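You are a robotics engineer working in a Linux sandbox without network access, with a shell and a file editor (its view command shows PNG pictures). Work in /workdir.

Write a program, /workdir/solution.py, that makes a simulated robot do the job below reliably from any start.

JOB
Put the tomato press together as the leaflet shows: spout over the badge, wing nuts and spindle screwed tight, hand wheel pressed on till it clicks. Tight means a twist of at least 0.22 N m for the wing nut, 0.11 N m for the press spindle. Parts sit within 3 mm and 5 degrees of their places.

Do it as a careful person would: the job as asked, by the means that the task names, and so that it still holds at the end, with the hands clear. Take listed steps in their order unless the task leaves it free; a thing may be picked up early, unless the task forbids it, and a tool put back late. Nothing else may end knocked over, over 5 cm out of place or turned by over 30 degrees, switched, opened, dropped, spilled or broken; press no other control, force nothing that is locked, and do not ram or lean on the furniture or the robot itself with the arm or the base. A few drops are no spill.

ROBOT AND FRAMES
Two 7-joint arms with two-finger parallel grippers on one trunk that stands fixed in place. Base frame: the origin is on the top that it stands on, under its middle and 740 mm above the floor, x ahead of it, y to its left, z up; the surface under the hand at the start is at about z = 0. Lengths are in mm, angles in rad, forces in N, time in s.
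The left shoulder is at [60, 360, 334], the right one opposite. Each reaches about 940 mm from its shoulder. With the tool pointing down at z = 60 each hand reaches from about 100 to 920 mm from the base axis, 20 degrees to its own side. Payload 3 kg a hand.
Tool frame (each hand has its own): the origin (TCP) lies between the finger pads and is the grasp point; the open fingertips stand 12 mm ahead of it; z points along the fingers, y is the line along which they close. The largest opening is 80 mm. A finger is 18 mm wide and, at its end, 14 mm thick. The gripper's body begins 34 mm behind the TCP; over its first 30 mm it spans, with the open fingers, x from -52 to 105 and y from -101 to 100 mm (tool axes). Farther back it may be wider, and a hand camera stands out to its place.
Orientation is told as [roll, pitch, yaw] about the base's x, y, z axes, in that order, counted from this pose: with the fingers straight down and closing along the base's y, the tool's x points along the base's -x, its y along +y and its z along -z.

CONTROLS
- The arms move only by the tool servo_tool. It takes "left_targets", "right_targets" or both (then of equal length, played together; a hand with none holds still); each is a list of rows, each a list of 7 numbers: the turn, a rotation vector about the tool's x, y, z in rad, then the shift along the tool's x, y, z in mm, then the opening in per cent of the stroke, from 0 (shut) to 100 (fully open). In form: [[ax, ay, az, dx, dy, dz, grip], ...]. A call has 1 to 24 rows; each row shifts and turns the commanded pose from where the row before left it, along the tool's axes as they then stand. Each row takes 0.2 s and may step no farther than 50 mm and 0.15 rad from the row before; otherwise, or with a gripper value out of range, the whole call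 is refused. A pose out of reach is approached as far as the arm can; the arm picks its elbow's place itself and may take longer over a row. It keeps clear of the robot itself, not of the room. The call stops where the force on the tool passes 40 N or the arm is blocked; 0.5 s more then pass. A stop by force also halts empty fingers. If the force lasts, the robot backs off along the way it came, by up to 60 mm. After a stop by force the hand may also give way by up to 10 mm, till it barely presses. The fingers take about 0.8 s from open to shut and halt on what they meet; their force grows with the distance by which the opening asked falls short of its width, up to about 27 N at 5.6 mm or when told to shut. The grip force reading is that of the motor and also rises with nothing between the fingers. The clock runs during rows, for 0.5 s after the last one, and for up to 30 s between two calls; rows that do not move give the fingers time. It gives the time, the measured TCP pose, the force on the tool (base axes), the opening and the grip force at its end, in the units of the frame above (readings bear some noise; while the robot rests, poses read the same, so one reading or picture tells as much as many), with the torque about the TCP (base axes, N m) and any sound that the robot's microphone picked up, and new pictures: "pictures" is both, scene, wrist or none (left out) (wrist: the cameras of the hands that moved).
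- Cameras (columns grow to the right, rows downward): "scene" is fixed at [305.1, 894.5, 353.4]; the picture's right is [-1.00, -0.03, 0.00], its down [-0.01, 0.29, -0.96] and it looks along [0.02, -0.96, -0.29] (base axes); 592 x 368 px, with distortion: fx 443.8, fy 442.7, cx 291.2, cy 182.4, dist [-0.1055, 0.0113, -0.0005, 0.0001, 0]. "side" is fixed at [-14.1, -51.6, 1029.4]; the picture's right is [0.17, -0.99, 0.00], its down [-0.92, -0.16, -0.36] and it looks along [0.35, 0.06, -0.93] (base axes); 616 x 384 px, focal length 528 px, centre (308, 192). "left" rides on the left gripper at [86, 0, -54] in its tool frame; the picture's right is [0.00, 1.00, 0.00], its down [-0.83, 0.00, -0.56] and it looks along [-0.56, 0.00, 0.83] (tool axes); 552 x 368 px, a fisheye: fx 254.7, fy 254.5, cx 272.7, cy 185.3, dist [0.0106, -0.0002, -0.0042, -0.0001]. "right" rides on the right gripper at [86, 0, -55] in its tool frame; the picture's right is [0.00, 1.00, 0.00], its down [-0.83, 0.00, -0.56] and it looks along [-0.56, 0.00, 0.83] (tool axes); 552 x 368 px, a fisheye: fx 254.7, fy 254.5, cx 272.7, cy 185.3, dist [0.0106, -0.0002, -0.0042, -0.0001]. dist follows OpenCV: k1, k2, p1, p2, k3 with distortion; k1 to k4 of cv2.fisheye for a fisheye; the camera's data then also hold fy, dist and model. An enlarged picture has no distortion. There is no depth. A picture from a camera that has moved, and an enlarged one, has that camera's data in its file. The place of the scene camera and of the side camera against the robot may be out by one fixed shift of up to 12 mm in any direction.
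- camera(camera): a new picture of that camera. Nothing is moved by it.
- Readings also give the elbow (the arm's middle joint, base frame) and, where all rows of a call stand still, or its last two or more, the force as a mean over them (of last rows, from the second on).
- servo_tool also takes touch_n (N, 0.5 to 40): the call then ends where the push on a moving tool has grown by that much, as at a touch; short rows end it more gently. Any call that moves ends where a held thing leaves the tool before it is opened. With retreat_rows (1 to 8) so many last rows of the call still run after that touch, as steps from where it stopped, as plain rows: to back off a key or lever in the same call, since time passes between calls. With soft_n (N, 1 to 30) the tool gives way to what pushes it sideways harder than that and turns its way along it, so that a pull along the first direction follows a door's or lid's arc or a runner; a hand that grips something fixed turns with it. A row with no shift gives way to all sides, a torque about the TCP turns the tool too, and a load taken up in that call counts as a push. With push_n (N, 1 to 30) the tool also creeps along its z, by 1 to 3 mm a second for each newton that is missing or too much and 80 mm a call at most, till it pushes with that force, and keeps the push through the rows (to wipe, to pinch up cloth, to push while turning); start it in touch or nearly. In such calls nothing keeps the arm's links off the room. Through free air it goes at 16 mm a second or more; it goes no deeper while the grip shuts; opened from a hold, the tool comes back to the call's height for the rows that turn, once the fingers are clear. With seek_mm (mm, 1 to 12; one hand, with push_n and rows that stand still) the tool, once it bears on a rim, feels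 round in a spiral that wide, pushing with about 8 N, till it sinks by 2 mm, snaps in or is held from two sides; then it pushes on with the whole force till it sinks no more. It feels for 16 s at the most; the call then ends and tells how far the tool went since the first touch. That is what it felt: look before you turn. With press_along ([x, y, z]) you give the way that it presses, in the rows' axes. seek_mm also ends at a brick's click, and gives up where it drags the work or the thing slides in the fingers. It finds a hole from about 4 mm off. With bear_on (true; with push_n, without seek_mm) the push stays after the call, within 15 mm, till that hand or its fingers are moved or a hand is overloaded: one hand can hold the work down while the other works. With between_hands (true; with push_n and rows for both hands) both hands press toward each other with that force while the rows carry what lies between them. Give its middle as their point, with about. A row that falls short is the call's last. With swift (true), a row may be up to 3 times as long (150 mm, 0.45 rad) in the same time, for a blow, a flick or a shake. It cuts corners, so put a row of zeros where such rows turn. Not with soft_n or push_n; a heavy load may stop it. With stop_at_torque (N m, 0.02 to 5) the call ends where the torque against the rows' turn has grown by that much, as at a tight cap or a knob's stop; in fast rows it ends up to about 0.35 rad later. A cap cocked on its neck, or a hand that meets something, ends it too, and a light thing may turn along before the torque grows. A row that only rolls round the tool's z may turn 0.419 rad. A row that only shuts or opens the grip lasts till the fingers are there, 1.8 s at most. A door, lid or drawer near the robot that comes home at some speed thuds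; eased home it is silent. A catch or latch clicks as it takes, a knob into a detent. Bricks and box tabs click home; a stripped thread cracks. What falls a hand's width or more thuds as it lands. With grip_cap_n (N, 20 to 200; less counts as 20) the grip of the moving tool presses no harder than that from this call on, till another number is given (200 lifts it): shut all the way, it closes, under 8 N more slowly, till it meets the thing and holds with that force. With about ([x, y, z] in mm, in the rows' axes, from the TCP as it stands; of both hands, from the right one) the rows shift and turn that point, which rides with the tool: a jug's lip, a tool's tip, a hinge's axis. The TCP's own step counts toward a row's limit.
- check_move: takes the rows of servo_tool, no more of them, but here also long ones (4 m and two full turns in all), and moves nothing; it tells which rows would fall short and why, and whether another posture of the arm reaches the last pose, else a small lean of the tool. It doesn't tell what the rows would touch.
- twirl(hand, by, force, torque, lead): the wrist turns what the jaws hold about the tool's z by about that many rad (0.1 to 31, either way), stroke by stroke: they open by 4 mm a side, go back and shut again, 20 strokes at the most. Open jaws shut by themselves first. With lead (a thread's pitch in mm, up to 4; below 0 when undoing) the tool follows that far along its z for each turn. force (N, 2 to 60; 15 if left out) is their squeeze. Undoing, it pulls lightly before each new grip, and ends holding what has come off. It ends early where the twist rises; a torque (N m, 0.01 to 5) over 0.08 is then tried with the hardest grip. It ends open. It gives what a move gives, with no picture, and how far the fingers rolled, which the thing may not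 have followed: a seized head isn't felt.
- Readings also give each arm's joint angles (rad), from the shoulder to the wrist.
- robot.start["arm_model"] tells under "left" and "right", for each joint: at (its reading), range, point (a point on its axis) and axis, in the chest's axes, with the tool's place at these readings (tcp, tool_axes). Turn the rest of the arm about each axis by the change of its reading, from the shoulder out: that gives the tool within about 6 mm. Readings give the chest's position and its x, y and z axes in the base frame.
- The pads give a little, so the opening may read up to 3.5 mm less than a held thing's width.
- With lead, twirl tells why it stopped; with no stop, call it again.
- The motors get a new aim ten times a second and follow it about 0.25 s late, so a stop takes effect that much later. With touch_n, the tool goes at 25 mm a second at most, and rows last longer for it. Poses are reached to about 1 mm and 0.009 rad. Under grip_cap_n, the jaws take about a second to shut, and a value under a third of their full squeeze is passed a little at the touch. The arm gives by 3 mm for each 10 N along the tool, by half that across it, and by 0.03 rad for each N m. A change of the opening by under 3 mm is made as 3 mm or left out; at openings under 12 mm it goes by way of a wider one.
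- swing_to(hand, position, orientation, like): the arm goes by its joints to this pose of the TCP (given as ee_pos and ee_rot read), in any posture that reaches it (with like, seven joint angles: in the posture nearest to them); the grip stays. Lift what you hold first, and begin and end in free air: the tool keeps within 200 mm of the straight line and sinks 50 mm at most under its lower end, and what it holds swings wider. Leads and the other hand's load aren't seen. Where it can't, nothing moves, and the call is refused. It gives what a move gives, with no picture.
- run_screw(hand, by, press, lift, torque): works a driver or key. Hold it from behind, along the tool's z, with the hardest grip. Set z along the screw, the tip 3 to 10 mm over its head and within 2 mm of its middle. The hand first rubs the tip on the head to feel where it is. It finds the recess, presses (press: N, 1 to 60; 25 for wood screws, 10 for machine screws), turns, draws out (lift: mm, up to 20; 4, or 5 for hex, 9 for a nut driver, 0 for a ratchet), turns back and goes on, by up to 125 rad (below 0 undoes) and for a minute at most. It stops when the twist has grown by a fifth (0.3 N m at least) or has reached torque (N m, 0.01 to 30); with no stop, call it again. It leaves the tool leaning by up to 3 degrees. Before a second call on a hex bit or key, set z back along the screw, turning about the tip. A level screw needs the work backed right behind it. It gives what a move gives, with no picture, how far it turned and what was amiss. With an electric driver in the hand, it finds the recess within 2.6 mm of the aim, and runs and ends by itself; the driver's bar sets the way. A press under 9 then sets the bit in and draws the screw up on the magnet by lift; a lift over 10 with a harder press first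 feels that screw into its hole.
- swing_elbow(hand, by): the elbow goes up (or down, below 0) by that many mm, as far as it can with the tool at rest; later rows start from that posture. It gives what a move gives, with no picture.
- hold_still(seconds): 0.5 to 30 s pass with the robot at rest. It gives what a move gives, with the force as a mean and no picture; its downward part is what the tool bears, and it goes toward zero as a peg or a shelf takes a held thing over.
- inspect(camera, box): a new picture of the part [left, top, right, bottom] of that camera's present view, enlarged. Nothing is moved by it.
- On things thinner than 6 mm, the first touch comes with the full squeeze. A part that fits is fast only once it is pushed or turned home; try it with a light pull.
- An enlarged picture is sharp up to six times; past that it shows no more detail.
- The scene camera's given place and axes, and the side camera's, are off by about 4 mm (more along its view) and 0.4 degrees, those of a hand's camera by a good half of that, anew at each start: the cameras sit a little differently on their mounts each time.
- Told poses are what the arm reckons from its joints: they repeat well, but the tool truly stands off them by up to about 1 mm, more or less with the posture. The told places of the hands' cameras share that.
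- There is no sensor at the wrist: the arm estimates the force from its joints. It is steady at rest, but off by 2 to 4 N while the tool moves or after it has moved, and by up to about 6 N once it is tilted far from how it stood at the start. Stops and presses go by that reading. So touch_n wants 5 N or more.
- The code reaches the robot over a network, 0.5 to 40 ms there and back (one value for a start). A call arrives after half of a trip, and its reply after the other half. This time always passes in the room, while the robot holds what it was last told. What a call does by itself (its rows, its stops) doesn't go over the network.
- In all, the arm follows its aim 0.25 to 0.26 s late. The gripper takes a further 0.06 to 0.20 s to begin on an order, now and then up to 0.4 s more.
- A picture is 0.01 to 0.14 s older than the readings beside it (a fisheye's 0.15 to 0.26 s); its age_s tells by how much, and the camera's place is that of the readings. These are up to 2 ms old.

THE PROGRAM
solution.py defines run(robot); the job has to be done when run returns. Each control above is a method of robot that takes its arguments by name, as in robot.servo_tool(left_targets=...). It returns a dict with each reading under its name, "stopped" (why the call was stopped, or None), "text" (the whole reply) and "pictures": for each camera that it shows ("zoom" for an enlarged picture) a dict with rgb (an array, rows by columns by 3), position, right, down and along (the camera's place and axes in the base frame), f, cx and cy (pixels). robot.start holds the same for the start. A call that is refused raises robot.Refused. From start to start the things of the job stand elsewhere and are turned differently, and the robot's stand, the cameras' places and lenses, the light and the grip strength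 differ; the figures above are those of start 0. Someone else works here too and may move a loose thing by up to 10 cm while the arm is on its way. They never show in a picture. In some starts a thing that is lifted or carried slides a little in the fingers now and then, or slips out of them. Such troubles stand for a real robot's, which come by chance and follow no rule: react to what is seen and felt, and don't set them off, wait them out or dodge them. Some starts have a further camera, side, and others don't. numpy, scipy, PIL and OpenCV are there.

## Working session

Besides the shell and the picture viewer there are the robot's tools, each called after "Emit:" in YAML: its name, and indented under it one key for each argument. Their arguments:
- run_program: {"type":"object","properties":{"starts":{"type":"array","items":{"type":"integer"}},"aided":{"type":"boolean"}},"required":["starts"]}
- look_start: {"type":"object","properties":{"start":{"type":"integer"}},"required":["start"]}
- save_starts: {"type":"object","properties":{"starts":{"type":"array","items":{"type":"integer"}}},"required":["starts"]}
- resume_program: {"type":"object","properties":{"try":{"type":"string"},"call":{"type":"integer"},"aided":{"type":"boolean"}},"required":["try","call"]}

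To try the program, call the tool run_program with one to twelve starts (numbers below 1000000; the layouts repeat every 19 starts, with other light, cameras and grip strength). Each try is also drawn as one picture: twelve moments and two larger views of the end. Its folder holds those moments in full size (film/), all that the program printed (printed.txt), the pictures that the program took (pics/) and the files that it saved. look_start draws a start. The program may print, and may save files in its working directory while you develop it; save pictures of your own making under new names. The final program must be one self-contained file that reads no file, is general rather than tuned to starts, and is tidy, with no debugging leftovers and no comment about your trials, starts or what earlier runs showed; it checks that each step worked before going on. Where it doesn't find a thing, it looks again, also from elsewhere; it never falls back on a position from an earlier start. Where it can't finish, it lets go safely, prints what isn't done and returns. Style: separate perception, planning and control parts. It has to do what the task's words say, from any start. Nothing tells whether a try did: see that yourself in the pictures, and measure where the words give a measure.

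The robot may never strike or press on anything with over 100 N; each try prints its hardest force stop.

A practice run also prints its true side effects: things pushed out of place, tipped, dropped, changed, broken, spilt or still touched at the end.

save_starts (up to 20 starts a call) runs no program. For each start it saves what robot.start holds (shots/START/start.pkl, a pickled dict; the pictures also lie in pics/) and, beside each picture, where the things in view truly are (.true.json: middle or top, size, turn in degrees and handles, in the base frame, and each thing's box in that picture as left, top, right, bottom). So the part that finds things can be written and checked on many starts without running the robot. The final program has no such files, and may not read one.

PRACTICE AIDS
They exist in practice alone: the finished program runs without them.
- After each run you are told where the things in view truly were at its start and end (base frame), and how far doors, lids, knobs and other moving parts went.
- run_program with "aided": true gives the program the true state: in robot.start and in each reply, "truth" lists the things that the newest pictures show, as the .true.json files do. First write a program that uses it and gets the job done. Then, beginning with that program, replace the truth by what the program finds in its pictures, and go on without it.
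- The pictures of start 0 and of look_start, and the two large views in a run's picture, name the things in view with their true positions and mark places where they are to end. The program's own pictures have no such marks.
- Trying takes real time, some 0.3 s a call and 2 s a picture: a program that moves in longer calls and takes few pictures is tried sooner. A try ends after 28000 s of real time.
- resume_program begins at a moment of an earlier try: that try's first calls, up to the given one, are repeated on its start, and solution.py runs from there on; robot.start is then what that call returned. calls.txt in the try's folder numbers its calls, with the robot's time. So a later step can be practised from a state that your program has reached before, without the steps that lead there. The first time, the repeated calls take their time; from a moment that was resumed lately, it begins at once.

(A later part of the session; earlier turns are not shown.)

```bash
cd /workdir && cat src/e_zgrasps.py
```

```text
# ======================================================================================
# Planning II: grips, and the moves that bring a part to its place
# ======================================================================================

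PAD_MIDDLE = 3.4
SHUT_IN = 50.0    # nearer than this to the crossbar's outline, a hand hardly gets down to the table


class Grasp(NamedTuple):
    pose: np.ndarray     # of the tool, in the part's frame
    width: float
    cost: float = 0.0

    @property
    def straight(self):
        """Whether the hand is in line with the part."""
        return self.pose[2, 2] < -0.997 and np.linalg.norm(self.pose[:2, 3]) < 4.0


def pinches(point, width, leans, spins=(0.0,), depths=(PAD_MIDDLE, 6.0, 8.0), cost=0.0):
    """Grips across a point of a part. The depth is how far ahead of the TCP that point lies."""
    return [Grasp(shift(*point) @ rot_z(spin) @ rot_y(lean) @ TOOL_DOWN @ shift(z=-depth), width,
                  cost + 0.6 * abs(lean) + 0.25 * (depth - depths[0]))
            for lean in np.radians(leans) for spin in spins for depth in depths]


SLIGHT_LEANS = (0, -15, 15, -30, 30, 45)
ALL_LEANS = (0, *[sign * lean for lean in (15, 30, 40, 50, 62, 75, 90, 110, 130) for sign in (1, -1)])
QUARTER = math.pi / 2
GRASPS = {
    "basin": pinches((0, 0, 9), 10, (0, -15, 15), np.radians(range(30, 151, 20)), (8.5,))
    + pinches((0, 0, 9), 10, (0,), np.radians(range(-180, 1, 30)), (8.5,), cost=2.5),
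    "disc": pinches((0, 0, 18), 23.6, SLIGHT_LEANS),
    "drum": pinches((0, 46.6, 57), 3.0, (0, -15, 15, 30), (0.0, math.pi), (PAD_MIDDLE,)),
    "plate": pinches((0, 0, 46), 23.6, SLIGHT_LEANS + (-45, 60, -60, 75, 90), depths=(PAD_MIDDLE,)),
    "button": pinches((0, 0, 8), 24, ALL_LEANS, depths=(6.0, 8.0)),
    "sleeve": pinches((0, 0, 104), 20, (0,), depths=(PAD_MIDDLE,))
    + pinches((0, 0, 97), 20, ALL_LEANS[1:15], depths=(PAD_MIDDLE, 6.0), cost=0.5),
    "crossbar": pinches((0, 0, 9), 32, SLIGHT_LEANS[:5], depths=(5.0, 7.0))
    + pinches((28, 0, 9), 32, SLIGHT_LEANS[:5], (0.0, math.pi), (5.0, 7.0), cost=2.0)
    + pinches((0, 0, 21), 27.8, (0,), (QUARTER,), (9.9,), cost=4.0),
    "washer": pinches((0, 0, 1.5), 22, (0, -15, 15), depths=(8.0, 9.5, 11.3)),
    "nut": pinches((0, 0, 15), 41.5, ALL_LEANS + (150, -150, 180), (QUARTER,), (PAD_MIDDLE, 6.0, 8.0, 9.2))
    + [Grasp(shift(z=7) @ rot_x(QUARTER) @ g.pose, 14.5, g.cost)
       for g in pinches((0, 0, 0), 14.5, (0,), (0.0, math.pi), (6.0,), cost=3.0)],
    "spindle": pinches((0, 0, 46), 23.6, ALL_LEANS)
    + pinches((0, 0, 22), 12.5, (-90, 90), depths=(PAD_MIDDLE,), cost=3.0),
    "wheel": pinches((0, 0, 20), 56, SLIGHT_LEANS + (-45,), depths=(PAD_MIDDLE, 6.0)),
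}
# With the fingers on both sides of its hub, a wing nut is turned by its wings as with a spanner.
WING_FORK = pinches((0, 0, 12.6), 18.5, (0,), depths=(PAD_MIDDLE,))
FORK_LAG = 0.65    # how far the wings then trail behind the hand


def pad_contacts(points, spots):
    """Where the pads meet a part's points (tool axes) if the TCP is at each of the spots (x, z):
    the y of both pads, how far inside its pad the worse contact lies, and how skew the two contacts are."""
    x, z = points[:, 0] - spots[:, :1], points[:, 2] - spots[:, 1:]
    inside = np.minimum(8.8 - np.abs(x), np.minimum(11.2 - z, z + 5.3))
    swept, recess = (np.abs(x) < 10.5) & (z < 13), np.maximum(0, -0.5 * (z + 6))
    ends, margins, spans = [], [], []
    for side in (-1, 1):
        reach = np.where(swept, side * points[:, 1] - recess, -1e3)
        touching = reach > reach.max(1, keepdims=True) - 0.3
        ends.append(side * reach.max(1))
        margins.append(np.where(touching & swept, inside, -9).max(1))
        spans.append([[np.where(touching, sign * v, -1e3).max(1) for v in (x, z)] for sign in (-1, 1)])
    apart = np.maximum(0, -np.minimum(np.add(spans[0][0], spans[1][1]), np.add(spans[0][1], spans[1][0])))
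    return *ends, np.minimum(*margins), np.hypot(*apart) / np.maximum(ends[1] - ends[0], 1.0)


def closing_frames(body, swerves):
    """Frames whose y axes are the lines worth closing along: the part's own axes, and those made level."""
    frames = []
    for (x, y, z), swerve in itertools.product(body.pose[:3, :3].T, swerves):
        if abs(z) < 0.6:
            across = shift(*body.middle[:2]) @ rot_z(math.atan2(y, x) - QUARTER + swerve)
            frames += [across @ rot_x(roll) for roll in spaced(0.0, math.asin(z), 0.12)[:3] if roll == 0 or abs(roll) > 0.04]
    return frames


def improvised_grasps(body, space, swerves, pitches):
    """Grips on a part as it happens to lie, for which the hand has room."""
    reach, grasps = body.shape.reach, []
    points = body.surface(1.2 if reach < 30 else 2.5).astype(np.float32)
    tips = finger_points(0.02, 3.0)
    tips = tips[tips[:, 2] > FINGER_TIP - 1]
    for ground, pitch in itertools.product(closing_frames(body, swerves), np.radians(pitches)):
        frame, across = ground @ rot_y(pitch) @ TOOL_DOWN, min(reach / 2, 40.0)
        levels = apply(inverse(ground), points)[:, 2]
        levels = spaced(max(levels.min() + 9, levels.max() - 22), max(levels.max() + 6, levels.min() + 18), 0.7)
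        spots = apply(inverse(frame) @ ground, [(u + 5 * math.sin(pitch), 0, level)
                                                for u in np.linspace(-across, across, 11) for level in levels])
        local = apply(inverse(frame), points).astype(np.float32)
        first, second, margin, skew = pad_contacts(local, spots[:, ::2].astype(np.float32))
        spots[:, 1], widths = (first + second) / 2, second - first
        off_middle = np.linalg.norm((apply(frame, spots + (0, 0, PAD_MIDDLE)) - body.middle)[:, :2], axis=1)
        costs = 1.0 + 0.6 * abs(pitch) + 0.9 * np.maximum(0, 4.5 - margin) + 6 * skew + 0.06 * off_middle
        valid = np.flatnonzero((margin > 1.0) & (skew < 0.3) & (widths > 2.5) & (widths < FULL_GAP - 8))
        for play in (-0.5, 3.5):
            spread = np.sign(tips[:, 1:2]) * (0, 1, 0) * (widths[valid, None, None] / 2 + play)
            ends = apply(frame, spots[valid, None] + tips + spread)
            valid = valid[(ends[..., 2] > space.heights.height(ends, 1.5) + 0.8).all(1)]
        valid = valid[np.argsort(costs[valid])]
        for spin in (0, math.pi):
            tools = np.tile(frame @ rot_z(spin), (len(valid), 1, 1))
            tools[:, :3, 3] = apply(frame, spots[valid])
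            fitting = ((spots[valid[k]], k) for k in np.flatnonzero(space.body_free(tools, 1.5)))
            grasps += [Grasp(inverse(body.pose) @ tools[k], widths[valid[k]], costs[valid[k]])
                       for _, k in itertools.islice(spread_out(fitting, 3.0), 2)]
    return grasps


class Place(NamedTuple):
    """Somewhere for a part to be: all the poses that will do."""

    poses: list
    entry: float = 0.0
    drop: float = 0.0
    support: Body = None
    straight: bool = False     # whether the hand must be in line with the part
    cost: float = 0.0
    foot: np.ndarray = None    # where the part comes to stand, if it is set down leaning

    def at_rest(self, pose):
        return pose if self.foot is None else placed(upright(pose), self.foot)


class Hold(NamedTuple):
    """A hand on a part."""

    part: np.ndarray
    grasp: Grasp
    opening: float
    rise: float
    cost: float
    joints: np.ndarray = None
    hover: np.ndarray = None

    @property
    def tool(self):
        return moved(self.part @ self.grasp.pose, self.rise * UP)


class Move(NamedTuple):
    side: str
    pick: Hold
    put: Hold
    place: Place

    @property
    def cost(self):
        return self.pick.cost + self.put.cost + self.pick.grasp.cost + self.place.cost


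def hand_points(gap, load=None, grasp=None):
    """Points on the hand, and on a shape that it holds, in the tool's frame."""
    points = [HAND.surface(12.0), finger_points(gap, 8.0)]
    if load is not None:
        points.append(apply(inverse(grasp), load.surface(9.0)))
    return np.concatenate(points)


def clears_part(shape, hold):
    """Whether the open hand can come straight down to its hold without touching the part."""
    points = np.concatenate([finger_points(hold.opening, 3.0), PALM])
    lifted = apply(hold.grasp.pose, points) + np.array([-1.2, 2, 5, 9, 14, 22, 34])[:, None, None] * hold.part[2, :3]
    return not shape.contains(lifted, -1.5).any()


class MovePlanner:
    """Finds the first of the moves that take one part to its goal."""

    def __init__(self, body, spaces, grasps=None):
        self.body, self.spaces, self.grasps = body, spaces, grasps or GRASPS[body.kind]
        self.start = self._place_at(body.pose)
        self._fitting, self._reached = {}, {}

    def improvise(self, pose, thorough=False):
        """Also consider the grips that suit the part only as it lies at this pose."""
        if thorough or tilt_of(pose) > 0.05:
            options = ((0.0, -0.14, 0.14, -0.27, 0.27), range(-55, 56, 5)) if thorough else ((0.0,), range(-45, 46, 15))
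            known = np.array([grasp.pose for grasp in self.grasps])
            self.grasps = self.grasps + [
                grasp for grasp in improvised_grasps(Body(self.body.kind, pose), self.spaces["left"], *options)
                if np.abs((known - grasp.pose) * (20, 20, 20, 1)).max((1, 2)).min() > 0.5]

    def start_in_hand(self, side, grasp):
        """Plan from the part being held already."""
        self.start, self.grasps = Place([]), self.grasps + [grasp]
        hold, key = Hold(self.body.pose, grasp, grasp.width, 0.0, 0.0), (id(self.start), len(self.grasps) - 1)
        self._fitting[key] = self.start, [hold]
        self._reached.update({(s, *key): hold if s == side else None for s in SIDES})

    def _fitting_holds(self, place, index):
        """The holds with one grasp for which the hand has room."""
        key = id(place), index
        if key not in self._fitting:
            grasp, space, holds = self.grasps[index], self.spaces["left"], {}
            tools = np.reshape(place.poses, (-1, 4, 4)) @ grasp.pose
            for rise, play in itertools.product(sorted({0.0, place.drop / 2, place.drop}), (6.0, 3.5)):
                opening = min(max(grasp.width + 2 * play, 13.0), FULL_GAP)
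                todo = np.array([k for k, tool in enumerate(tools) if k not in holds and tool[2, 2] < 0.2], int)
                poses = shift(z=rise) @ tools[todo]
                fits = space.hand_free(poses, opening, 1.5)
                fits[fits] = space.fingers_free(poses[fits], grasp.width - 1, 0.0)
                roomy = space.hand_free(poses[fits], opening, 4.5)
                for k, easy in zip(todo[fits], roomy):
                    cost = 0.2 * rise + 0.2 * (6 - play) + (0.0 if easy else 1.0) + 0.5 * (1 + tools[k, 2, 2])
                    cost += 4.0 * abs(tools[k, 2, 1])
                    holds[k] = Hold(place.poses[k], grasp, opening, rise, cost)
            self._fitting[key] = place, sorted(holds.values(), key=lambda hold: hold.cost)
        return self._fitting[key][1]

    def _best_hold(self, side, place, index):
        key = side, id(place), index
        if key not in self._reached:
            space, holds = self.spaces[side], self._fitting_holds(place, index)
            joints, strain = space.best_postures([hold.tool for hold in holds], wrist_room=place.straight)
            ranked = [hold._replace(joints=q, cost=hold.cost + s) for hold, q, s in zip(holds, joints, strain) if s < np.inf]
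            ranked.sort(key=lambda hold: hold.cost)
            checked = (self._with_hover(space, hold, place) for hold in ranked[:8])
            self._reached[key] = next((hold for hold in checked if hold), None)
        return self._reached[key]

    def _with_hover(self, space, hold, place):
        for opening in (hold.opening, hold.opening + 10):
            hold = hold._replace(opening=min(opening, FULL_GAP))
            if clears_part(self.body.shape, hold) and space.hand_free([hold.tool], hold.opening, 1.5)[0]:
                points = hand_points(hold.opening, self.body.shape, hold.grasp.pose)
                hover = space.rise_clear(hold.joints, points, max(place.entry + 20, 45))
                return None if hover is None else hold._replace(hover=hover)
        return None

    def carry(self, start, end):
        """The cheapest single move between two places, or None."""
        bounds = []
        for index, grasp in enumerate(self.grasps):
            if (grasp.straight or not end.straight) and self._fitting_holds(start, index) \
                    and self._fitting_holds(end, index):
                least = sum(self._fitting_holds(place, index)[0].cost for place in (start, end))
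                bounds.append((least + grasp.cost + end.cost, index))
        best = None
        for bound, index in sorted(bounds):
            if best and best.cost < bound + 1.5:
                break
            for side in self.spaces:
                pick = self._best_hold(side, start, index)
                put = pick and self._best_hold(side, end, index)
                if put and (not best or Move(side, pick, put, end).cost < best.cost):
                    best = Move(side, pick, put, end)
        return best

    def _place_at(self, pose):
        return Place(look_alikes(self.body.kind, pose))

    def _by_way_of(self, start, stands, goal):
        best = None
        for stand in stands:
            if best and best.cost < stand.cost + 6:
                break
            move = self.carry(start, stand)
            if move and (not best or move.cost < best.cost) and self.carry(self._place_at(stand.at_rest(move.put.part)), goal):
                best = move
        return best

    def first_move(self, goal, stands, spots):
        """Straight to the goal; else to a stand where the part is gripped anew; else to an open spot."""
        move = self.carry(self.start, goal) or self._by_way_of(self.start, stands(), goal)
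        if move:
            return move
        for spot in spots():
            move = self.carry(self.start, spot)
            if move:
                self.improvise(move.put.part)
                there = self._place_at(move.put.part)
                if self.carry(there, goal) or self._by_way_of(there, stands(), goal):
                    return move
        return None

    def any_move(self, places):
        return next(filter(None, (self.carry(self.start, place) for place in places)), None)

    def hold_from_above(self):
        """The side, and its hold, with which to turn or press the part where it is; or None."""
        place = Place(look_alikes(self.body.kind, self.body.upright_pose), straight=True)
        index = next(k for k, grasp in enumerate(self.grasps) if grasp.straight)
        holds = [(side, self._best_hold(side, place, index)) for side in self.spaces]
        return min((found for found in holds if found[1]), key=lambda found: found[1].cost, default=None)


def plan_move(body, goal, scene, spaces, holder=None):
    """The next move that takes a part toward its goal or, without a goal, to an open spot; or None.
    holder: the side and the grasp, if it is held already."""
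    planner, heights = MovePlanner(body, spaces), spaces["left"].heights
    stands = functools.lru_cache(None)(lambda: stands_for(body, scene, heights))
    spots = functools.lru_cache(None)(lambda: spots_for(body, scene, heights))

    def search():
        return planner.first_move(goal, stands, spots) if goal else planner.any_move(spots())

    if holder:
        planner.start_in_hand(*holder)
        return search() or planner.any_move(spots())
    planner.improvise(body.pose)
    move = search() if body.moves < 4 else None
    if move or not body.examined and goal:
        return move
    planner.improvise(body.pose, thorough=True)
    return search()


def all_yaws(pose):
    return [shift(*pose[:3, 3]) @ rot_z(a) @ placed(pose, (0, 0, 0)) for a in circle_of(24)]


def seat_of(fit, scene):
    return upright(scene.part(fit.mate).pose) @ shift(*fit.seat)


def goal_of(fit, scene):
    """Where a part is to be brought; screwing or pressing it home comes after that."""
    pose = moved(seat_of(fit, scene), fit.stand_off * UP)
    support = scene.part(fit.guide or fit.mate)
    if fit.guide:
        pose = placed(pose, [*support.pose[:2, 3], pose[2, 3]])
    poses = look_alikes(fit.kind, pose) if fit.kind in ("basin", "crossbar") else all_yaws(shift(*pose[:3, 3]))
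    return Place(poses, fit.entry - fit.stand_off, fit.drop, support, straight=fit.stand_off > 0)


def height_over_seat(body, fit, scene):
    """How far a part is above its seat, if it is in line with it and turned the right way; else infinity.
    A part that fits closely cannot be out of line once it has gone down."""
    offset = inverse(seat_of(fit, scene)) @ body.upright_pose
    height = offset[2, 3]
    aside, tilt = min(1.5 + 0.4 * body.moves, 3.0) if fit.loose else 6.0, 0.075
    if fit.stand_off:
        aside, tilt = (3.5, 0.15) if height > fit.stand_off - 2 else (9.0, 0.25)
    turned = fit.kind == "basin" and abs(yaw_of(offset)) > 0.07
    if turned or np.linalg.norm(offset[:2, 3]) > aside or tilt_of(body.pose) > tilt or height < -3.0:
        return math.inf
    return height


def ground_points(scene, near):
    """Points on the boards and on the table, clear of the press: the nearest first, but those by the robot late."""
    across = [board.pose[1, 3] for board in scene.boards] or [0.0]
    points = grid_over([(170, min(across) - 90), (530, max(across) + 90)], 45.0)
    points = points[~scene.built[0].covers(points, -SHUT_IN - 15)]
    cramped = sum(np.maximum(0, 270 - np.linalg.norm(np.abs(points[:, :2]) - by, axis=1)) for by in (SHOULDER, MAST))
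    points = points[np.argsort(np.linalg.norm(points - near, axis=1) + 3 * cramped)]
    return points + scene.ground(points + BOARD_TOP * UP)[:, None] * UP


def has_room(shape, pose, scene, heights, margin):
    """Whether a part at this pose has level, empty ground under and around it."""
    points = apply(pose, shape.surface(9.0))
    level = points[:, 2].min()
    return heights.height(points, margin).max() < level + 2 and \
        scene.ground(points * (1, 1, 0) + BOARD_TOP * UP, 8.0).min() > level - 3


def spread_out(places, apart):
    """Those of the (point, anything) pairs that are not close to an earlier one."""
    kept = []
    for point, value in places:
        if all(np.linalg.norm(point - other) > apart for other in kept):
            kept.append(point)
            yield point, value


def stands_for(body, scene, heights):
    """Where a part may be stood upright, to be gripped anew from above. A nut also rights itself from a lean."""
    if body.kind in ("spindle", "sleeve"):
        tubes = [board for board in scene.boards if (body.kind, board.kind) == ("spindle", "peg board")]
        return [Place(all_yaws(shift(*apply(board.pose @ TUBE, (0, 0, 10)))), 32.0, 6.0, board) for board in tubes]
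    options = ((point, [pose for pose in all_yaws(shift(*point)) if has_room(body.shape, pose, scene, heights, 14.0)])
               for point in ground_points(scene, body.middle))
    stands = []
    for point, poses in spread_out((option for option in options if option[1]), 80.0):
        groups = [[pose] for pose in poses[::2]] if body.kind == "basin" else [poses]
        for group, lean in itertools.product(groups, (0.0, 0.22, 0.44) if body.kind == "nut" else (0.0,)):
            edge = shift(y=body.shape.high[1])
            tips = [rot_z(roll) @ inverse(edge) @ rot_x(lean) @ edge @ rot_z(-roll)
                    for roll in ((0.0, -NUT_ROLL, NUT_ROLL) if lean else (0.0,))]
            cost = 3.0 + np.linalg.norm(point - body.middle) / 300 + lean
            stands.append(Place([pose @ tip for pose in group for tip in tips], cost=cost, foot=point))
    return stands


def spots_for(body, scene, heights):
    """Where a part may be laid down with room around it: as it lies now, or on its side if it may be stood up from there."""
    rolls = (-NUT_ROLL, NUT_ROLL) if body.kind == "nut" else (0,) if body.kind == "button" and body.pose[2, 2] < -0.5 else ()
    lies = [rot_x(QUARTER) @ rot_z(roll) for roll in rolls] + [body.pose]

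    def poses_at(point):
        for lie, yaw in itertools.product(lies, circle_of(4)):
            pose = rot_z(yaw - yaw_of(lie @ rot_y(-QUARTER))) @ lie
            pose = moved(pose, point - apply(pose, body.shape.middle))
            pose = moved(pose, (point[2] - apply(pose, body.shape.surface(3.0))[:, 2].min()) * UP)
            if has_room(body.shape, pose, scene, heights, 27.0):
                yield pose

    options = ((point, list(poses_at(point))) for point in ground_points(scene, (360, 0.7 * body.middle[1], 0)))
    spread = spread_out((option for option in options if option[1]), 80.0)
    return [Place([pose], drop=6.0) for _, poses in itertools.islice(spread, 7) for pose in poses]
```

```bash
cd /workdir && cat dev/p10.py; ls runs 2>/dev/null | tail -5; grep -n "button" runs/039_start53/log.txt | cut -c1-200 | head -20; cat src/e_planning.py
```

```text
exec(open('/workdir/dev/st.py').read())
r,rig=rig_of(sys.argv[1]);sc=rig.scene
fit=LEAFLET_STEPS[len(sc.built)-1];goal=goal_of(fit,sc)
for b in [b for b in sc.loose if b.kind==fit.kind]:
    print(b.pose,[x.middle for x in sc.boards]);sp=rig.working_spaces(b)
    for th in (False,True):
        P=MovePlanner(b,sp);n=len(P.grasps);P.improvise(b.pose,th)
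        L=[]
        for i,g in enumerate(P.grasps):
            if not P._fitting_holds(P.start,i): continue
            h=P._fitting_holds(P.start,i)[0]
            L.append('%s%d p%.0f w%.0f c%.1f %s'%('i'*(i>=n),lean(g),np.degrees(np.arccos(-h.tool[2,2])),g.width,g.cost,''.join(s[0] for s in SIDES if P._best_hold(s,P.start,i))))
        print(len(P.grasps)-n,len(L),L[:24])
    t=time.time();m=plan_move(b,goal,sc,sp);print(m and (m.side,m.cost,m.put.part[:3,3],lean(m.pick.grasp)),time.time()-t)
039_start50
039_start53
039_start65
039_start76
040_start0
16:[56] button [(np.float64(0.56), array([ 229.00, -340.00,   13.00]), 0), (np.float64(0.3), array([ 238.00, -213.00,   13.00]), 0)]
18:[56] survey [('crossbar', array([ 444.00, -270.00,   20.00])), ('basin', array([398.00, 420.00,  21.00])), ('drum', array([385.00, 245.00,  41.00])), ('plate', array([266.00, 270.00,  40.00])), ('d
191:[319] ===== button left [ 229.44 -340.10   13.17] 15.002 24 2.302 [223.70  59.50  99.99] 0.000 36.000 36.000 0.000
195:[363] survey [('crossbar', array([ 446.00, -271.00,   20.00])), ('wheel', array([ 342.00, -326.00,   21.00])), ('sleeve', array([ 361.00, -154.00,   63.00])), ('sleeve', array([361.00, -99.00,  63
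196:[363] ===== button left [ 229.61 -342.18    6.90] 15.002 24 3.483 [226.60  59.24 100.00] 0.000 36.000 36.000 0.000
200:[404] survey [('crossbar', array([ 446.00, -271.00,   20.00])), ('wheel', array([ 342.00, -326.00,   21.00])), ('sleeve', array([ 361.00, -154.00,   63.00])), ('sleeve', array([361.00, -99.00,  63
201:[404] ===== button left [ 229.38 -342.78    6.90] 15.002 24 3.463 [226.62  59.11 100.00] 0.000 36.000 36.000 0.000
205:[445] button [(np.float64(0.56), array([ 229.00, -343.00,    8.00]), 0), (np.float64(0.34), array([ 241.00, -214.00,   14.00]), 0)]
206:[445] survey [('crossbar', array([ 446.00, -271.00,   20.00])), ('wheel', array([ 342.00, -326.00,   21.00])), ('sleeve', array([ 361.00, -154.00,   63.00])), ('sleeve', array([361.00, -99.00,  63
207:[445] ===== button left [ 229.29 -342.73    6.90] 15.002 24 3.444 [226.48  59.37 100.00] 0.000 36.000 36.000 0.000
211:[487] survey [('crossbar', array([ 446.00, -271.00,   20.00])), ('wheel', array([ 342.00, -326.00,   21.00])), ('sleeve', array([ 361.00, -154.00,   63.00])), ('sleeve', array([361.00, -99.00,  63
212:[487] ===== button left [ 229.46 -342.70    6.90] 15.002 24 3.549 [226.59  59.25 100.00] 0.000 36.000 36.000 0.000
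216:[529] survey [('crossbar', array([ 446.00, -271.00,   20.00])), ('wheel', array([ 342.00, -326.00,   21.00])), ('sleeve', array([ 361.00, -154.00,   63.00])), ('sleeve', array([361.00, -99.00,  63
217:[529] ===== button right [ 229.23 -342.99    6.90] 15.002 24 4.480 [226.51  59.25 100.00] 0.000 36.000 36.000 0.000
223:[570] button [(np.float64(0.54), array([ 229.00, -340.00,   12.00]), 0), (np.float64(0.32), array([ 246.00, -209.00,   13.00]), 180)]
224:[570] survey [('crossbar', array([ 444.00, -270.00,   20.00])), ('wheel', array([ 341.00, -326.00,   21.00])), ('sleeve', array([ 360.00, -154.00,   63.00])), ('sleeve', array([360.00, -99.00,  63
225:[570] ===== button right [ 229.03 -340.43    6.90] 15.002 24 4.447 [226.38  58.72 100.00] 0.000 36.000 36.000 0.000
231:[613] button [(np.float64(0.52), array([ 229.00, -341.00,   11.00]), 0), (np.float64(0.31), array([ 246.00, -209.00,   12.00]), 180)]
232:[613] survey [('crossbar', array([ 444.00, -271.00,   20.00])), ('wheel', array([ 341.00, -326.00,   21.00])), ('sleeve', array([ 360.00, -154.00,   63.00])), ('sleeve', array([ 360.00, -100.00,  
233:[613] ===== button right [ 229.05 -340.80    6.90] 15.002 24 4.761 [226.33  58.86 100.00] 0.000 36.000 36.000 0.000


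# ======================================================================================
# Planning: free space, postures and paths
# ======================================================================================

TRUNK = Shape(cylinder(60, 0, 80), box(-40, 90, -26, 26, 0, 125))
MAST, MAST_RADIUS = (-45.0, 0.0), 30.0
SHELF_DEPTH, SHELF_UNDERSIDE = 260.0, 725.0
SHOULDER, PEDESTAL_RADIUS = (60.0, 360.0), 76.0

# Postures in which an arm waits: the usual one, and another for when the press stands close to its shoulder.
PARKINGS = {"left": np.array([[-0.6, -0.75, 0, 2.35, 0, 1.54, 0], [-1.9, -0.35, 0, 2.35, 0, 2.0, 0]]),
            "right": np.array([[0.0, -0.75, 0, 2.35, 0, 1.54, 0], [-0.4, -0.75, 0, 2.35, 0, 1.54, 0]])}


def parking_for(arm, scene):
    """The waiting posture that leaves the other hand room to turn above the press's columns."""
    options = PARKINGS[arm.side]
    if not scene.built:
        return options[0]
    above = apply(scene.built[0].pose, [(x, 0, z) for x in COLUMNS for z in (250, 330, 400)])
    room = nearest(arm.balls(arm.frames(options))[0], above)
    return options[np.argmax(np.minimum(room, 190.0))]


class HeightMap:
    """The height of everything that stands on the table, seen from above."""

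    CORNER, SIZE, CELL = np.array([-150.0, -750.0]), np.array([960.0, 1620.0]), 1.5
    BLOCK = 8

    def __init__(self, bodies):
        self.heights = np.zeros((self.SIZE / self.CELL).astype(int), np.float32)
        for points in [TRUNK.surface(4.0)] + [b.surface(4.0 if b.shape.reach > 200 else 1.4) for b in bodies]:
            np.maximum.at(self.heights, self.cells(points, self.CELL, self.heights), points[:, 2])
        self._grown = {}

    def raised(self, height, nearest_x):
        """The map as if things of this height stood everywhere beyond the given x."""
        result, first = copy.copy(self), int((nearest_x - self.CORNER[0]) / self.CELL)
        result.heights, result._grown = self.heights.copy(), {}
        result.heights[first:] = np.maximum(self.heights[first:], height)
        return result

    def cells(self, points, size, grid):
        index = ((points[..., :2] - self.CORNER) / size).astype(np.int32)
        return np.clip(index[..., 0], 0, grid.shape[0] - 1), np.clip(index[..., 1], 0, grid.shape[1] - 1)

    def height(self, points, margin):
        """The greatest height within the margin around each point."""
        if margin not in self._grown:
            width = 2 * int(round(margin / self.CELL)) + 1
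            disc = cv2.getStructuringElement(cv2.MORPH_ELLIPSE, (width, width))
            self._grown[margin] = cv2.dilate(self.heights, disc)
        return self._grown[margin][self.cells(points, self.CELL, self.heights)]

    def ball_height(self, centres, radius):
        """The lowest height that a ball's centre may have at each place."""
        size = self.CELL * self.BLOCK
        if ("ball", radius) not in self._grown:
            rows, columns = self.heights.shape
            coarse = self.heights.reshape(rows // self.BLOCK, self.BLOCK, -1, self.BLOCK).max((1, 3))
            n = int(radius / size) + 1
            padded, grown = np.pad(coarse, n), np.zeros_like(coarse)
            for i, j in itertools.product(range(-n, n + 1), repeat=2):
                gap = max(0.0, math.hypot(i, j) - 0.7) * size
                if gap < radius:
                    window = padded[n + i:n + i + len(coarse), n + j:n + j + coarse.shape[1]]
                    grown = np.maximum(grown, window + math.sqrt(radius ** 2 - gap ** 2))
            self._grown["ball", radius] = grown
        grown = self._grown["ball", radius]
        return grown[self.cells(centres, size, grown)]


def transform_all(poses, points):
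    return points.astype(np.float32) @ poses[:, :3, :3].transpose(0, 2, 1).astype(np.float32) \
        + poses[:, None, :3, 3].astype(np.float32)


def nearest(first, second):
    """For each of n sets of points, the least distance to another set (or to its own n-th set)."""
    second = second[None] if second.ndim == 2 else second
    return np.sqrt(((first[:, :, None] - second[:, None]) ** 2).sum(-1).min((1, 2)))


def finger_points(gap, step):
    return np.concatenate([apply(frame, FINGER.surface(step)) for frame in finger_frames(gap)])


class FreeSpace:
    """What one arm may do while the other arm and all things stand still."""

    def __init__(self, heights, walls, arm, other_arm, other_joints):
        self.heights, self.arm = heights, arm
        self.front_wall, self.side_wall = walls
        self.pedestals = np.array([arm.shoulder[:2], other_arm.shoulder[:2]])
        balls, hand = other_arm.balls(other_arm.frames(other_joints))
        self.other = np.concatenate([balls[0], hand[0]])

    def _above(self, points, margin, rise):
        return (points[..., 2] > self.heights.height(points, margin) + rise).all(1)

    def _from_walls(self, points):
        return np.minimum(self.front_wall - points[..., 0], points[..., 1] - self.side_wall).min(1)

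    def _from_shelf(self, points):
        return np.hypot(np.maximum(0, self.front_wall - SHELF_DEPTH - points[..., 0]),
                        np.maximum(0, SHELF_UNDERSIDE - points[..., 2])).min(1)

    @staticmethod
    def _from_mast(points):
        return np.linalg.norm(points[..., :2] - MAST, axis=-1).min(1) - MAST_RADIUS

    def fingers_free(self, poses, gap, margin):
        return self._above(transform_all(poses, finger_points(gap, 3.0)), margin, 0.7)

    def body_free(self, poses, margin):
        """Whether the hand, apart from its fingers, fits at each pose."""
        free = np.ones(len(poses), bool)
        for step in (40.0, 18.0, 7.0):
            body = transform_all(poses[free], HAND.surface(step))
            free[free] = self._above(body, margin + 4.0, margin + 1.0) & (self._from_walls(body) > 30)
        return free

    def hand_free(self, poses, gap, margin):
        """Whether the hand fits at each pose; the fingers may come nearer to things than its body."""
        poses = np.asarray(poses)
        free = self.fingers_free(poses, gap, margin)
        free[free] = self.body_free(poses[free], margin)
        return free

    def _room(self, frames):
        """The least room, beyond a basic allowance, between this arm and walls, shelf and robot."""
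        balls, hand = self.arm.balls(frames)
        big, small = self.arm.BALL_RADIUS, self.arm.HAND_BALL_RADIUS
        room = [self._from_walls(balls[:, 2:]) - big - 12, self._from_walls(hand) - small - 12,
                self._from_shelf(balls) - big, self._from_shelf(hand) - small - 25,
                SHELF_UNDERSIDE - hand[..., 2].max(1) - small,
                self._from_mast(balls) - big, self._from_mast(hand) - small - 12,
                nearest(balls[:, 2:], self.other) - 2 * big - 34, nearest(hand, self.other) - big - small - 34,
                (nearest(balls[:, -6:], balls[:, :3]) - 2 * big + 8) / 2.5, nearest(hand, balls[:, :10]) - big - small - 5]
        corners = transform_all(frames[:, 7], self.arm.HAND_CORNERS)
        for points, radius, top in ((balls[:, 9:], big - 10, 400), (hand, small - 10, 400), (corners, 24, 126)):
            off_axis = np.linalg.norm(points[:, :, None, :2] - self.pedestals, axis=-1).min(-1)
            room.append(np.maximum(off_axis - PEDESTAL_RADIUS, points[..., 2] - top).min(1) - radius)
        return np.min(room, axis=0)

    def _arm_above(self, frames, margin):
        outer = self.arm.balls(frames)[0][:, 2:-1]
        return (outer[..., 2] > self.heights.ball_height(outer, self.arm.BALL_RADIUS + margin)).all(1)

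    def arm_free(self, joints, margin=12.0, room=None):
        joints = np.atleast_2d(joints)
        frames = self.arm.frames(joints)
        return self._arm_above(frames, margin) & (self._room(frames) > (margin if room is None else room))

    def hovers(self, tools, points, margin=12.0):
        """Whether the given points of hand and load are well above all things at each tool pose."""
        return self._above(transform_all(np.asarray(tools), points), margin + 10, margin + 6)

    def travel_free(self, joints, points, margin=12.0, room=None):
        joints = np.atleast_2d(joints)
        free = self.arm_free(joints, margin, room)
        free[free] = self.hovers(self.arm.frames(joints[free])[:, 7], points, margin)
        return free

    def strain(self, joints):
        """A measure of how awkward postures are."""
        frames = self.arm.frames(joints)
        axes = frames[:, :7, :3, 2]
        jacobian = np.concatenate([np.cross(axes, frames[:, 7:, :3, 3] - frames[:, :7, :3, 3]) / 400, axes], 2)
        agility = np.linalg.svd(jacobian, compute_uv=False)[:, -1]
        near_limit = np.maximum(0, 0.4 - np.minimum(joints - self.arm.limits[:, 0], self.arm.limits[:, 1] - joints))
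        return (12 * (near_limit ** 2).sum(1) + 12 * np.maximum(0, 0.22 - agility)
                + np.maximum(0, 600 - frames[:, 3, 2, 3]) / 150
                + np.maximum(0, 25 - self._room(frames)) / 15
                + 0.25 * (joints[:, [0, 2]] ** 2).sum(1) + 0.08 * joints[:, 4] ** 2)

    def best_postures(self, poses, near=None, wrist_room=False):
        """For each pose the best free posture and its cost; the cost is infinite where there is none."""
        best, cost = np.zeros((len(poses), 7)), np.full(len(poses), np.inf)
        if len(poses):
            index, joints = self.arm.postures(poses)
            keep = (np.abs(joints[:, [0, 2, 4]]) < 2.2).all(1)
            keep[keep] = self.arm_free(joints[keep], 8.0, 5.0) & self.arm.welcome(joints[keep])
            index, joints = index[keep], joints[keep]
            costs = self.strain(joints)
            if wrist_room:
                costs += 3.0 * np.abs(joints[:, 6] - self.arm.stroke_start)
            if near is not None:
                costs += 0.15 * np.linalg.norm(joints - near, axis=1)
            order = np.argsort(-costs)
            best[index[order]], cost[index[order]] = joints[order], costs[order]
        return best, cost

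    def lookout(self, eye, aim, near, points):
        """A posture in which the hand's camera looks from about this place at the aim, or None."""
        poses, misses = [], []
        for offset in ((0, 0, 0), (0, 0, 40), (30, 0, 0), (-30, 0, 0), (0, 30, 0), (0, -30, 0)):
            camera = shift(*np.add(eye, offset))
            along = unit(aim - camera[:3, 3])
            for sign in (1, -1):
                right = unit(np.cross(np.cross(along, (0, sign, 0)), along))
                camera[:3, :3] = np.c_[right, np.cross(along, right), along]
                poses.append(camera @ rot_x(-0.19) @ inverse(CAMERA_MOUNT))
                misses.append(np.linalg.norm(offset) / 40)
        joints, costs = self.best_postures(poses, near)
        order = [k for k in np.argsort(costs + misses) if costs[k] < np.inf]
        return next((joints[k] for k in order if self.travel_free(joints[k], points)[0]), None)

    def glide(self, joints, goal):
        """The posture after a straight move of the tool, or None if the arm is not free all the way."""
        start = self.arm.tool(joints)
        length = np.linalg.norm(goal[:3, 3] - start[:3, 3]) + 150 * np.linalg.norm(rotation_vector(inverse(start) @ goal))
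        passed, slack = [joints], min(0.02, self.arm.slack(joints) - 0.03)
        for share in spaced(0.0, 1.0, 30 / max(length, 1.0))[1:]:
            passed.append(self.arm.follow(passed[-1], blend(start, goal, share)))
            if passed[-1] is None or np.abs(passed[-1] - passed[-2]).max() > 0.5 or self.arm.slack(passed[-1]) < slack:
                return None
        room = min(3.0, self._room(self.arm.frames(joints))[0] - 1)
        return passed[-1] if self.arm_free(np.array(passed[1:]), 4.0, room).all() else None

    def way_free(self, joints, way, points):
        """Whether the tool may move straight from pose to pose, near to where it hovers."""
        for start, end in zip(way, way[1:]):
            if not self.hovers([blend(start, end, share) for share in np.linspace(0, 1, 9)[1:]], points, 2.0).all():
                return False
            joints = self.glide(joints, end)
            if joints is None:
                return False
        return True

    def rise_clear(self, joints, points, least):
        """The posture straight above this one from which the arm may travel, or None."""
        tool = self.arm.tool(joints)
        for lift in least + np.arange(0, 260, 20):
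            raised = moved(tool, lift * UP)
            if self.hovers([raised], points, 13.0)[0]:
                hover = self.glide(joints, raised)
                if hover is None or self.travel_free(hover, points, room=-math.inf)[0]:
                    return hover
        return None

    def above(self, joints, points):
        """This posture if the arm may travel from it, else one straight above it, else None."""
        return joints if self.travel_free(joints, points, 9.0, -math.inf)[0] else self.rise_clear(joints, points, 10)

    def _margin_at(self, joints, points):
        """The margin to things that a way from or to these postures can keep, or None."""
        return next((m for m in (7.0, 2.0, -3.0) if self.travel_free(joints, points, m, -math.inf).all()), None)

    def _line_free(self, start, end, points):
        steps = int(np.abs((end - start) * [1, 1, 1, 1, 0.6, 0.6, 0.3]).sum() / 0.04) + 2
        line = np.linspace(start, end, steps + 1)[1:-1]
        room = min(9.0, self._room(self.arm.frames([start, end])).min() - 1)
        margin = self._margin_at([start, end], points)
        if margin is None or self.arm.welcome([start, end]).all() and not self.arm.welcome(line).all():
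            return False
        return all(self.travel_free(part, points, margin, room).all() for part in (line[::5], line))

    def path(self, start, goal, points):
        """Joint waypoints from start to goal (two random trees, then cut short), or None."""
        if self._margin_at([start, goal], points) is None:
            return None
        if self._line_free(start, goal, points):
            return [goal]
        random, trees = self.arm.random, [[[start]], [[goal]]]
        for attempt in range(1500):
            branches = trees[attempt % 2]
            anchor = branches[random.integers(len(branches))][-1] if attempt % 3 == 2 else \
                start + random.uniform() * (goal - start)
            target = anchor + random.normal(0, random.uniform(0.15, min(0.3 + attempt / 100, 1.2)), 7)
            if not (self.arm.slack(target) > 0.05 and self.travel_free(target, points)[0] and self.arm.welcome(target)[0]):
                continue
            reached = []
            for tree in trees:
                for branch in sorted(tree, key=lambda b: np.linalg.norm(b[-1] - target) + 0.3 * len(b))[:2]:
                    if self._line_free(branch[-1], target, points):
                        reached.append(branch + [target])
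                        tree.append(reached[-1])
                        break
            if len(reached) == 2:
                return self._shorten(reached[0] + reached[1][-2::-1], points, random)[1:]
        return None

    def _shorten(self, path, points, random):
        for _ in range(25):
            k = int(random.integers(1, len(path) - 1))
            if self._line_free(path[k - 1], path[k + 1], points):
                path = path[:k] + path[k + 1:]
                if len(path) == 2:
                    break
                continue
            share = random.uniform(0.2, 0.8)
            between = path[k - 1] + share * (path[k + 1] - path[k - 1])
            nearer = path[k] + random.uniform(0.1, 0.5, 7) * (between - path[k])
            if self.travel_free(nearer, points, 9.0)[0] and self._line_free(path[k - 1], nearer, points) \
                    and self._line_free(nearer, path[k + 1], points):
                path[k] = nearer
        return path
```

```bash
cd /workdir && sed -n 191,235p runs/039_start53/log.txt | cut -c1-150 | grep -v survey; cat src/c_robot.py
```

```text
[319] ===== button left [ 229.44 -340.10   13.17] 15.002 24 2.302 [223.70  59.50  99.99] 0.000 36.000 36.000 0.000
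[327] refused left [ 0.56  0.53  0.45  1.83 -0.34  0.93 -0.22] [ 0.88  0.88  0.48  1.65 -0.36  0.51 -0.51]
[329] refused left [ 0.73  0.70  0.46  1.74 -0.35  0.72 -0.36] [ 0.88  0.88  0.48  1.65 -0.36  0.51 -0.51]
[330] TROUBLE the left arm finds no way to where it is needed
[363] ===== button left [ 229.61 -342.18    6.90] 15.002 24 3.483 [226.60  59.24 100.00] 0.000 36.000 36.000 0.000
[369] refused left [ 0.43  0.53  0.53  1.81 -0.48  0.80 -0.32] [ 0.76  0.97  0.64  1.61 -0.61  0.57 -0.37]
[371] refused left [ 0.60  0.74  0.57  1.71 -0.54  0.68 -0.35] [ 0.76  0.97  0.64  1.61 -0.61  0.57 -0.37]
[372] TROUBLE the left arm finds no way to where it is needed
[404] ===== button left [ 229.38 -342.78    6.90] 15.002 24 3.463 [226.62  59.11 100.00] 0.000 36.000 36.000 0.000
[410] refused left [ 0.38  0.54  0.60  1.92 -0.72  0.78 -2.47] [ 0.69  1.01  0.73  1.61 -0.83  0.59 -3.18]
[412] refused left [ 0.53  0.78  0.67  1.77 -0.79  0.69 -2.81] [ 0.69  1.01  0.73  1.61 -0.83  0.59 -3.18]
[413] TROUBLE the left arm finds no way to where it is needed
[445] button [(np.float64(0.56), array([ 229.00, -343.00,    8.00]), 0), (np.float64(0.34), array([ 241.00, -214.00,   14.00]), 0)]
[445] ===== button left [ 229.29 -342.73    6.90] 15.002 24 3.444 [226.48  59.37 100.00] 0.000 36.000 36.000 0.000
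[451] refused left [ 0.31  0.65  0.71  1.87 -0.88  0.91 -2.46] [ 0.53  1.19  0.97  1.58 -1.11  0.76 -3.17]
[453] refused left [ 0.43  0.91  0.83  1.73 -0.98  0.82 -2.82] [ 0.53  1.19  0.97  1.58 -1.11  0.76 -3.17]
[454] TROUBLE the left arm finds no way to where it is needed
[487] ===== button left [ 229.46 -342.70    6.90] 15.002 24 3.549 [226.59  59.25 100.00] 0.000 36.000 36.000 0.000
[493] refused left [ 0.30  0.73  0.81  1.84 -0.93  1.00 -2.43] [ 0.46  1.29  1.09  1.56 -1.25  0.85 -3.17]
[495] refused left [ 0.40  1.00  0.93  1.70 -1.06  0.92 -2.81] [ 0.46  1.29  1.09  1.56 -1.25  0.85 -3.17]
[496] TROUBLE the left arm finds no way to where it is needed
[529] ===== button right [ 229.23 -342.99    6.90] 15.002 24 4.480 [226.51  59.25 100.00] 0.000 36.000 36.000 0.000
[532] refused right [ 0.06 -0.36  0.24  2.82  1.30  0.57 -1.51] [ 0.13  0.29  0.47  2.85  2.34 -0.37 -2.89]
[534] refused right [ 0.12 -0.03  0.33  2.83  1.82  0.10 -2.20] [ 0.13  0.29  0.47  2.85  2.34 -0.37 -2.89]
[536] refused right [ 0.21  0.10  0.34  2.88  1.94 -0.11 -2.37] [ 0.13  0.29  0.47  2.85  2.34 -0.37 -2.89]
[538] refused right [ 0.17  0.20  0.41  2.87  2.13 -0.24 -2.62] [ 0.13  0.29  0.47  2.85  2.34 -0.37 -2.89]
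[539] TROUBLE the right arm finds no way to where it is needed
[570] button [(np.float64(0.54), array([ 229.00, -340.00,   12.00]), 0), (np.float64(0.32), array([ 246.00, -209.00,   13.00]), 180)]
[570] ===== button right [ 229.03 -340.43    6.90] 15.002 24 4.447 [226.38  58.72 100.00] 0.000 36.000 36.000 0.000
[575] refused right [ 0.20 -0.24  0.14  2.62  1.15  0.60 -1.49] [ 0.36  0.26  0.32  2.88  2.32 -0.33 -2.97]
[577] refused right [ 0.30  0.01  0.21  2.75  1.72  0.14 -2.22] [ 0.36  0.26  0.32  2.88  2.32 -0.33 -2.97]
[579] refused right [ 0.35  0.12  0.25  2.83  1.96 -0.09 -2.52] [ 0.36  0.26  0.32  2.88  2.32 -0.33 -2.97]
[581] refused right [ 0.45  0.19  0.16  2.83  2.27 -0.20 -2.91] [ 0.36  0.26  0.32  2.88  2.32 -0.33 -2.97]
[582] TROUBLE the right arm finds no way to where it is needed
[613] button [(np.float64(0.52), array([ 229.00, -341.00,   11.00]), 0), (np.float64(0.31), array([ 246.00, -209.00,   12.00]), 180)]
[613] ===== button right [ 229.05 -340.80    6.90] 15.002 24 4.761 [226.33  58.86 100.00] 0.000 36.000 36.000 0.000
[618] refused right [ 0.22 -0.25  0.13  2.62  1.14  0.61 -1.48] [ 0.39  0.25  0.31  2.90  2.28 -0.32 -2.96]
[620] refused right [ 0.33  0.00  0.20  2.76  1.72  0.14 -2.23] [ 0.39  0.25  0.31  2.90  2.28 -0.32 -2.96]


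# ======================================================================================
# Robot model: arm kinematics and the space that arm and hand take up
# ======================================================================================

SIDES = ("left", "right")
TOOL_DOWN = np.diag([-1.0, 1.0, -1.0, 1.0])
FULL_GAP = 80.0
FINGER_TIP = 12.0
CAMERA_MOUNT = shift(86.0, 0.0, -54.0) @ rot_y(-0.5986) @ rot_z(math.pi / 2)

HAND = Shape(
    profile_xz([(-21, -34), (-32, -100), (32, -100), (21, -34)], 104),
    box(-36, 36, -104, 104, -150, -100),
    box(-52, -25, -25, 25, -98, -56),
    cylinder(47, -150, -100),
    box(-16, 16, -16, 16, -30, 1, CAMERA_MOUNT),
    profile_xz([(28, -104), (90, -76), (84, -64), (28, -88)], 7),
)
FINGER = Shape(
    box(-9, 9, 0, 14, -8, FINGER_TIP),
    Prism([(2, -8), (15, -34), (27, -34), (14, -8)], -10.5, 10.5,
          np.array([[0.0, 0, 1, 0], [1, 0, 0, 0], [0, 1, 0, 0], [0, 0, 0, 1]])),
)
PALM = box(-24, 24, -70, 70, -36, -32).surface(5.0)


def finger_frames(gap):
    return [shift(y=gap / 2), rot_z(math.pi) @ shift(y=gap / 2)]


def pose_from_reading(position, angles):
    pose = shift(*position)
    pose[:3, :3] = Rotation.from_euler("xyz", angles).as_matrix()
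    return pose @ TOOL_DOWN


def angles_of(pose):
    return Rotation.from_matrix((pose @ TOOL_DOWN)[:3, :3]).as_euler("xyz")


class Kinematics:
    """One seven-joint arm. Joint vectors are in the convention of the readings."""

    LINKS = [(0, 0, 0), (0, 0, -1), (0, 316, 1), (82.5, 0, 1), (-82.5, 384, -1), (0, 0, 1), (88, 0, 1)]
    TOOL_LENGTH = 207.0
    BALL_RADIUS = 62.0
    # Balls that cover the links: (frame, x, y, z); frame 7 is the tool's.
    BALLS = np.array([
        (1, 0, 0, -65), (1, 0, 0, 65), (1, 0, -80, 0), (1, 0, -160, 0),
        (2, 0, 0, -80), (2, 40, 25, -35), (3, 0, 0, -52), (3, 0, 0, 52), (3, -45, 45, 25),
        (4, 0, 0, -270), (4, 0, 15, -200), (4, 0, 50, -130), (4, 0, 62, -60), (4, 0, 68, 0),
        (5, 0, 0, 0), (5, 88, 18, 0), (7, 0, 0, -150),
    ], float)
    HAND_BALLS = np.array([(0, y, z) for y in (-72, -25, 25, 72) for z in (-66, -115)]
                          + [(85, 0, -70), (0, -28, -12), (0, 28, -12)], float)
    HAND_BALL_RADIUS = 38.0
    HAND_CORNERS = np.array([(x, y, -36) for x in (-16, 16) for y in (-102, -50, 50, 102)]
                            + [(-52, 0, -60), (112, -16, -70), (112, 16, -70), (99, 0, -44)], float)

    def __init__(self, side, start):
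        model = start["arm_model"][side]
        self.side = side
        self.shoulder = np.array(model["point"][0]) + start["chest position"]
        self.limits = np.array(model["range"])
        mirror = -1.0 if side == "left" else 1.0
        self.signs = np.array([mirror, 1, mirror, -1, mirror, -1, mirror])
        self.offsets = np.array([0, 0, 0, 0, 0, math.pi, mirror * math.pi / 4])
        self.stroke_start = self.limits[6].mean() - mirror * math.pi / 2
        self.shunned = []    # postures that the robot has refused, each with a distance to keep from it
        self.random = np.random.default_rng(0)
        self.owners = self.BALLS[:, 0].astype(int)
        self.centres = self.BALLS[:, 1:].copy()
        self.centres[np.isin(self.owners, (2, 4)), 1] *= mirror
        self.centres[self.owners == 3, 2] *= mirror
        self.flange = shift(z=self.TOOL_LENGTH) @ rot_z(math.pi - mirror * math.pi / 4)

    def frames(self, joints):
        """The seven joint frames and the tool's, for n joint vectors: n x 8 x 4 x 4."""
        angles = np.atleast_2d(joints) * self.signs + self.offsets
        frame, frames = shift(*self.shoulder), []
        for (a, d, quarter), angle in zip(self.LINKS, angles.T):
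            spin = np.tile(np.eye(4), (len(angle), 1, 1))
            spin[:, 0, 0] = spin[:, 1, 1] = np.cos(angle)
            spin[:, 1, 0], spin[:, 0, 1] = np.sin(angle), -np.sin(angle)
            frame = frame @ (shift(x=a) @ rot_x(quarter * math.pi / 2) @ shift(z=d)) @ spin
            frames.append(frame)
        return np.stack(frames + [frame @ self.flange], 1)

    def tool(self, joints):
        return self.frames(joints)[0, 7]

    def balls(self, frames):
        """Centres of the arm's balls and of the hand's."""
        owner = frames[:, self.owners]
        arm = np.einsum("nkij,kj->nki", owner[..., :3, :3], self.centres) + owner[..., :3, 3]
        hand = self.HAND_BALLS @ frames[:, 7, :3, :3].transpose(0, 2, 1) + frames[:, 7, None, :3, 3]
        return arm, hand

    def shun(self, joints):
        """Keep away from a posture; the farther, the more postures near it are shunned already."""
        earlier = sum(np.linalg.norm((joints - other)[:6]) < radius + 0.5 for other, radius in self.shunned)
        self.shunned.append((joints, 0.3 + 0.25 * earlier))

    def welcome(self, joints):
        """Whether postures are clear of the shunned ones, however the hand is rolled."""
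        clear = [np.linalg.norm((np.atleast_2d(joints) - other)[:, :6], axis=1) > radius for other, radius in self.shunned]
        return np.all([np.ones(len(np.atleast_2d(joints)), bool), *clear], axis=0)

    def slack(self, joints):
        """How far the joint nearest to its limit is from it."""
        return np.minimum(joints - self.limits[:, 0], self.limits[:, 1] - joints).min(-1)

    def postures(self, poses, samples=81):
        """All postures for the tool poses, sampled over the last joint: (pose index, joints)."""
        wrist_frames = np.asarray(poses) @ inverse(self.flange)
        index = np.repeat(np.arange(len(wrist_frames)), samples)
        q7 = np.tile(np.linspace(-2.8, 2.8, samples), len(wrist_frames))
        frame = wrist_frames[index]
        x6 = frame[:, :3, 0] * np.cos(q7)[:, None] - frame[:, :3, 1] * np.sin(q7)[:, None]
        y6 = -frame[:, :3, 2]
        span = frame[:, :3, 3] - 88 * x6 - self.shoulder
        a, b = 316 * 384 - 82.5 ** 2, -82.5 * 700
        with np.errstate(invalid="ignore"):
            cosine = ((span ** 2).sum(1) - 2 * 82.5 ** 2 - 316 ** 2 - 384 ** 2) / 2 / math.hypot(a, b)
            q4 = math.atan2(b, a) - np.arccos(cosine)
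            c4, s4 = np.cos(q4)[:, None], np.sin(q4)[:, None]
            across, along = 82.5 * c4 + 316 * s4 - 82.5, 316 * c4 - 82.5 * s4 + 384
            u, v = (span * x6).sum(1), (span * y6).sum(1)
            spread = np.arccos(along[:, 0] / np.hypot(u, v))
        found = []
        for branch in (-1, 1):
            q6 = (np.arctan2(u, v) + branch * spread) % (2 * math.pi)
            c6, s6 = np.cos(q6)[:, None], np.sin(q6)[:, None]
            z5, x5 = s6 * x6 + c6 * y6, c6 * x6 - s6 * y6
            x4 = (span - along * z5) / across
            q5 = np.arctan2((x4 * np.cross(x6, y6)).sum(1), (x4 * x5).sum(1))
            x3, z3 = c4 * x4 - s4 * z5, s4 * x4 + c4 * z5
            for lean in (-1, 1):
                q2 = lean * np.arccos(np.clip(z3[:, 2], -1, 1))
                q1 = np.arctan2(lean * z3[:, 1], lean * z3[:, 0])
                c1, s1 = np.cos(q1), np.sin(q1)
                q3 = np.arctan2(x3[:, 1] * c1 - x3[:, 0] * s1,
                                (x3[:, 0] * c1 + x3[:, 1] * s1) * np.cos(q2) - x3[:, 2] * np.sin(q2))
                found.append(np.stack([q1, q2, q3, q4, q5, q6, q7], 1))
        joints = (np.concatenate(found) - self.offsets) * self.signs
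        valid = self.slack(joints) > 0.03
        return np.tile(index, 4)[valid], joints[valid]

    def follow(self, joints, pose):
        """The posture for the pose that is reached from the given one with least motion."""
        joints = np.array(joints, float)
        for _ in range(12):
            frames = self.frames(joints)[0]
            tool = frames[7]
            error = np.r_[(pose[:3, 3] - tool[:3, 3]) / 300, rotation_vector(pose @ inverse(tool))]
            if np.abs(error).max() < 3e-4:
                return joints
            axes = frames[:7, :3, 2] * self.signs[:, None]
            jacobian = np.c_[np.cross(axes, tool[:3, 3] - frames[:7, :3, 3]) / 300, axes].T
            joints += jacobian.T @ np.linalg.solve(jacobian @ jacobian.T + 1e-4 * np.eye(6), error)
        return None
```

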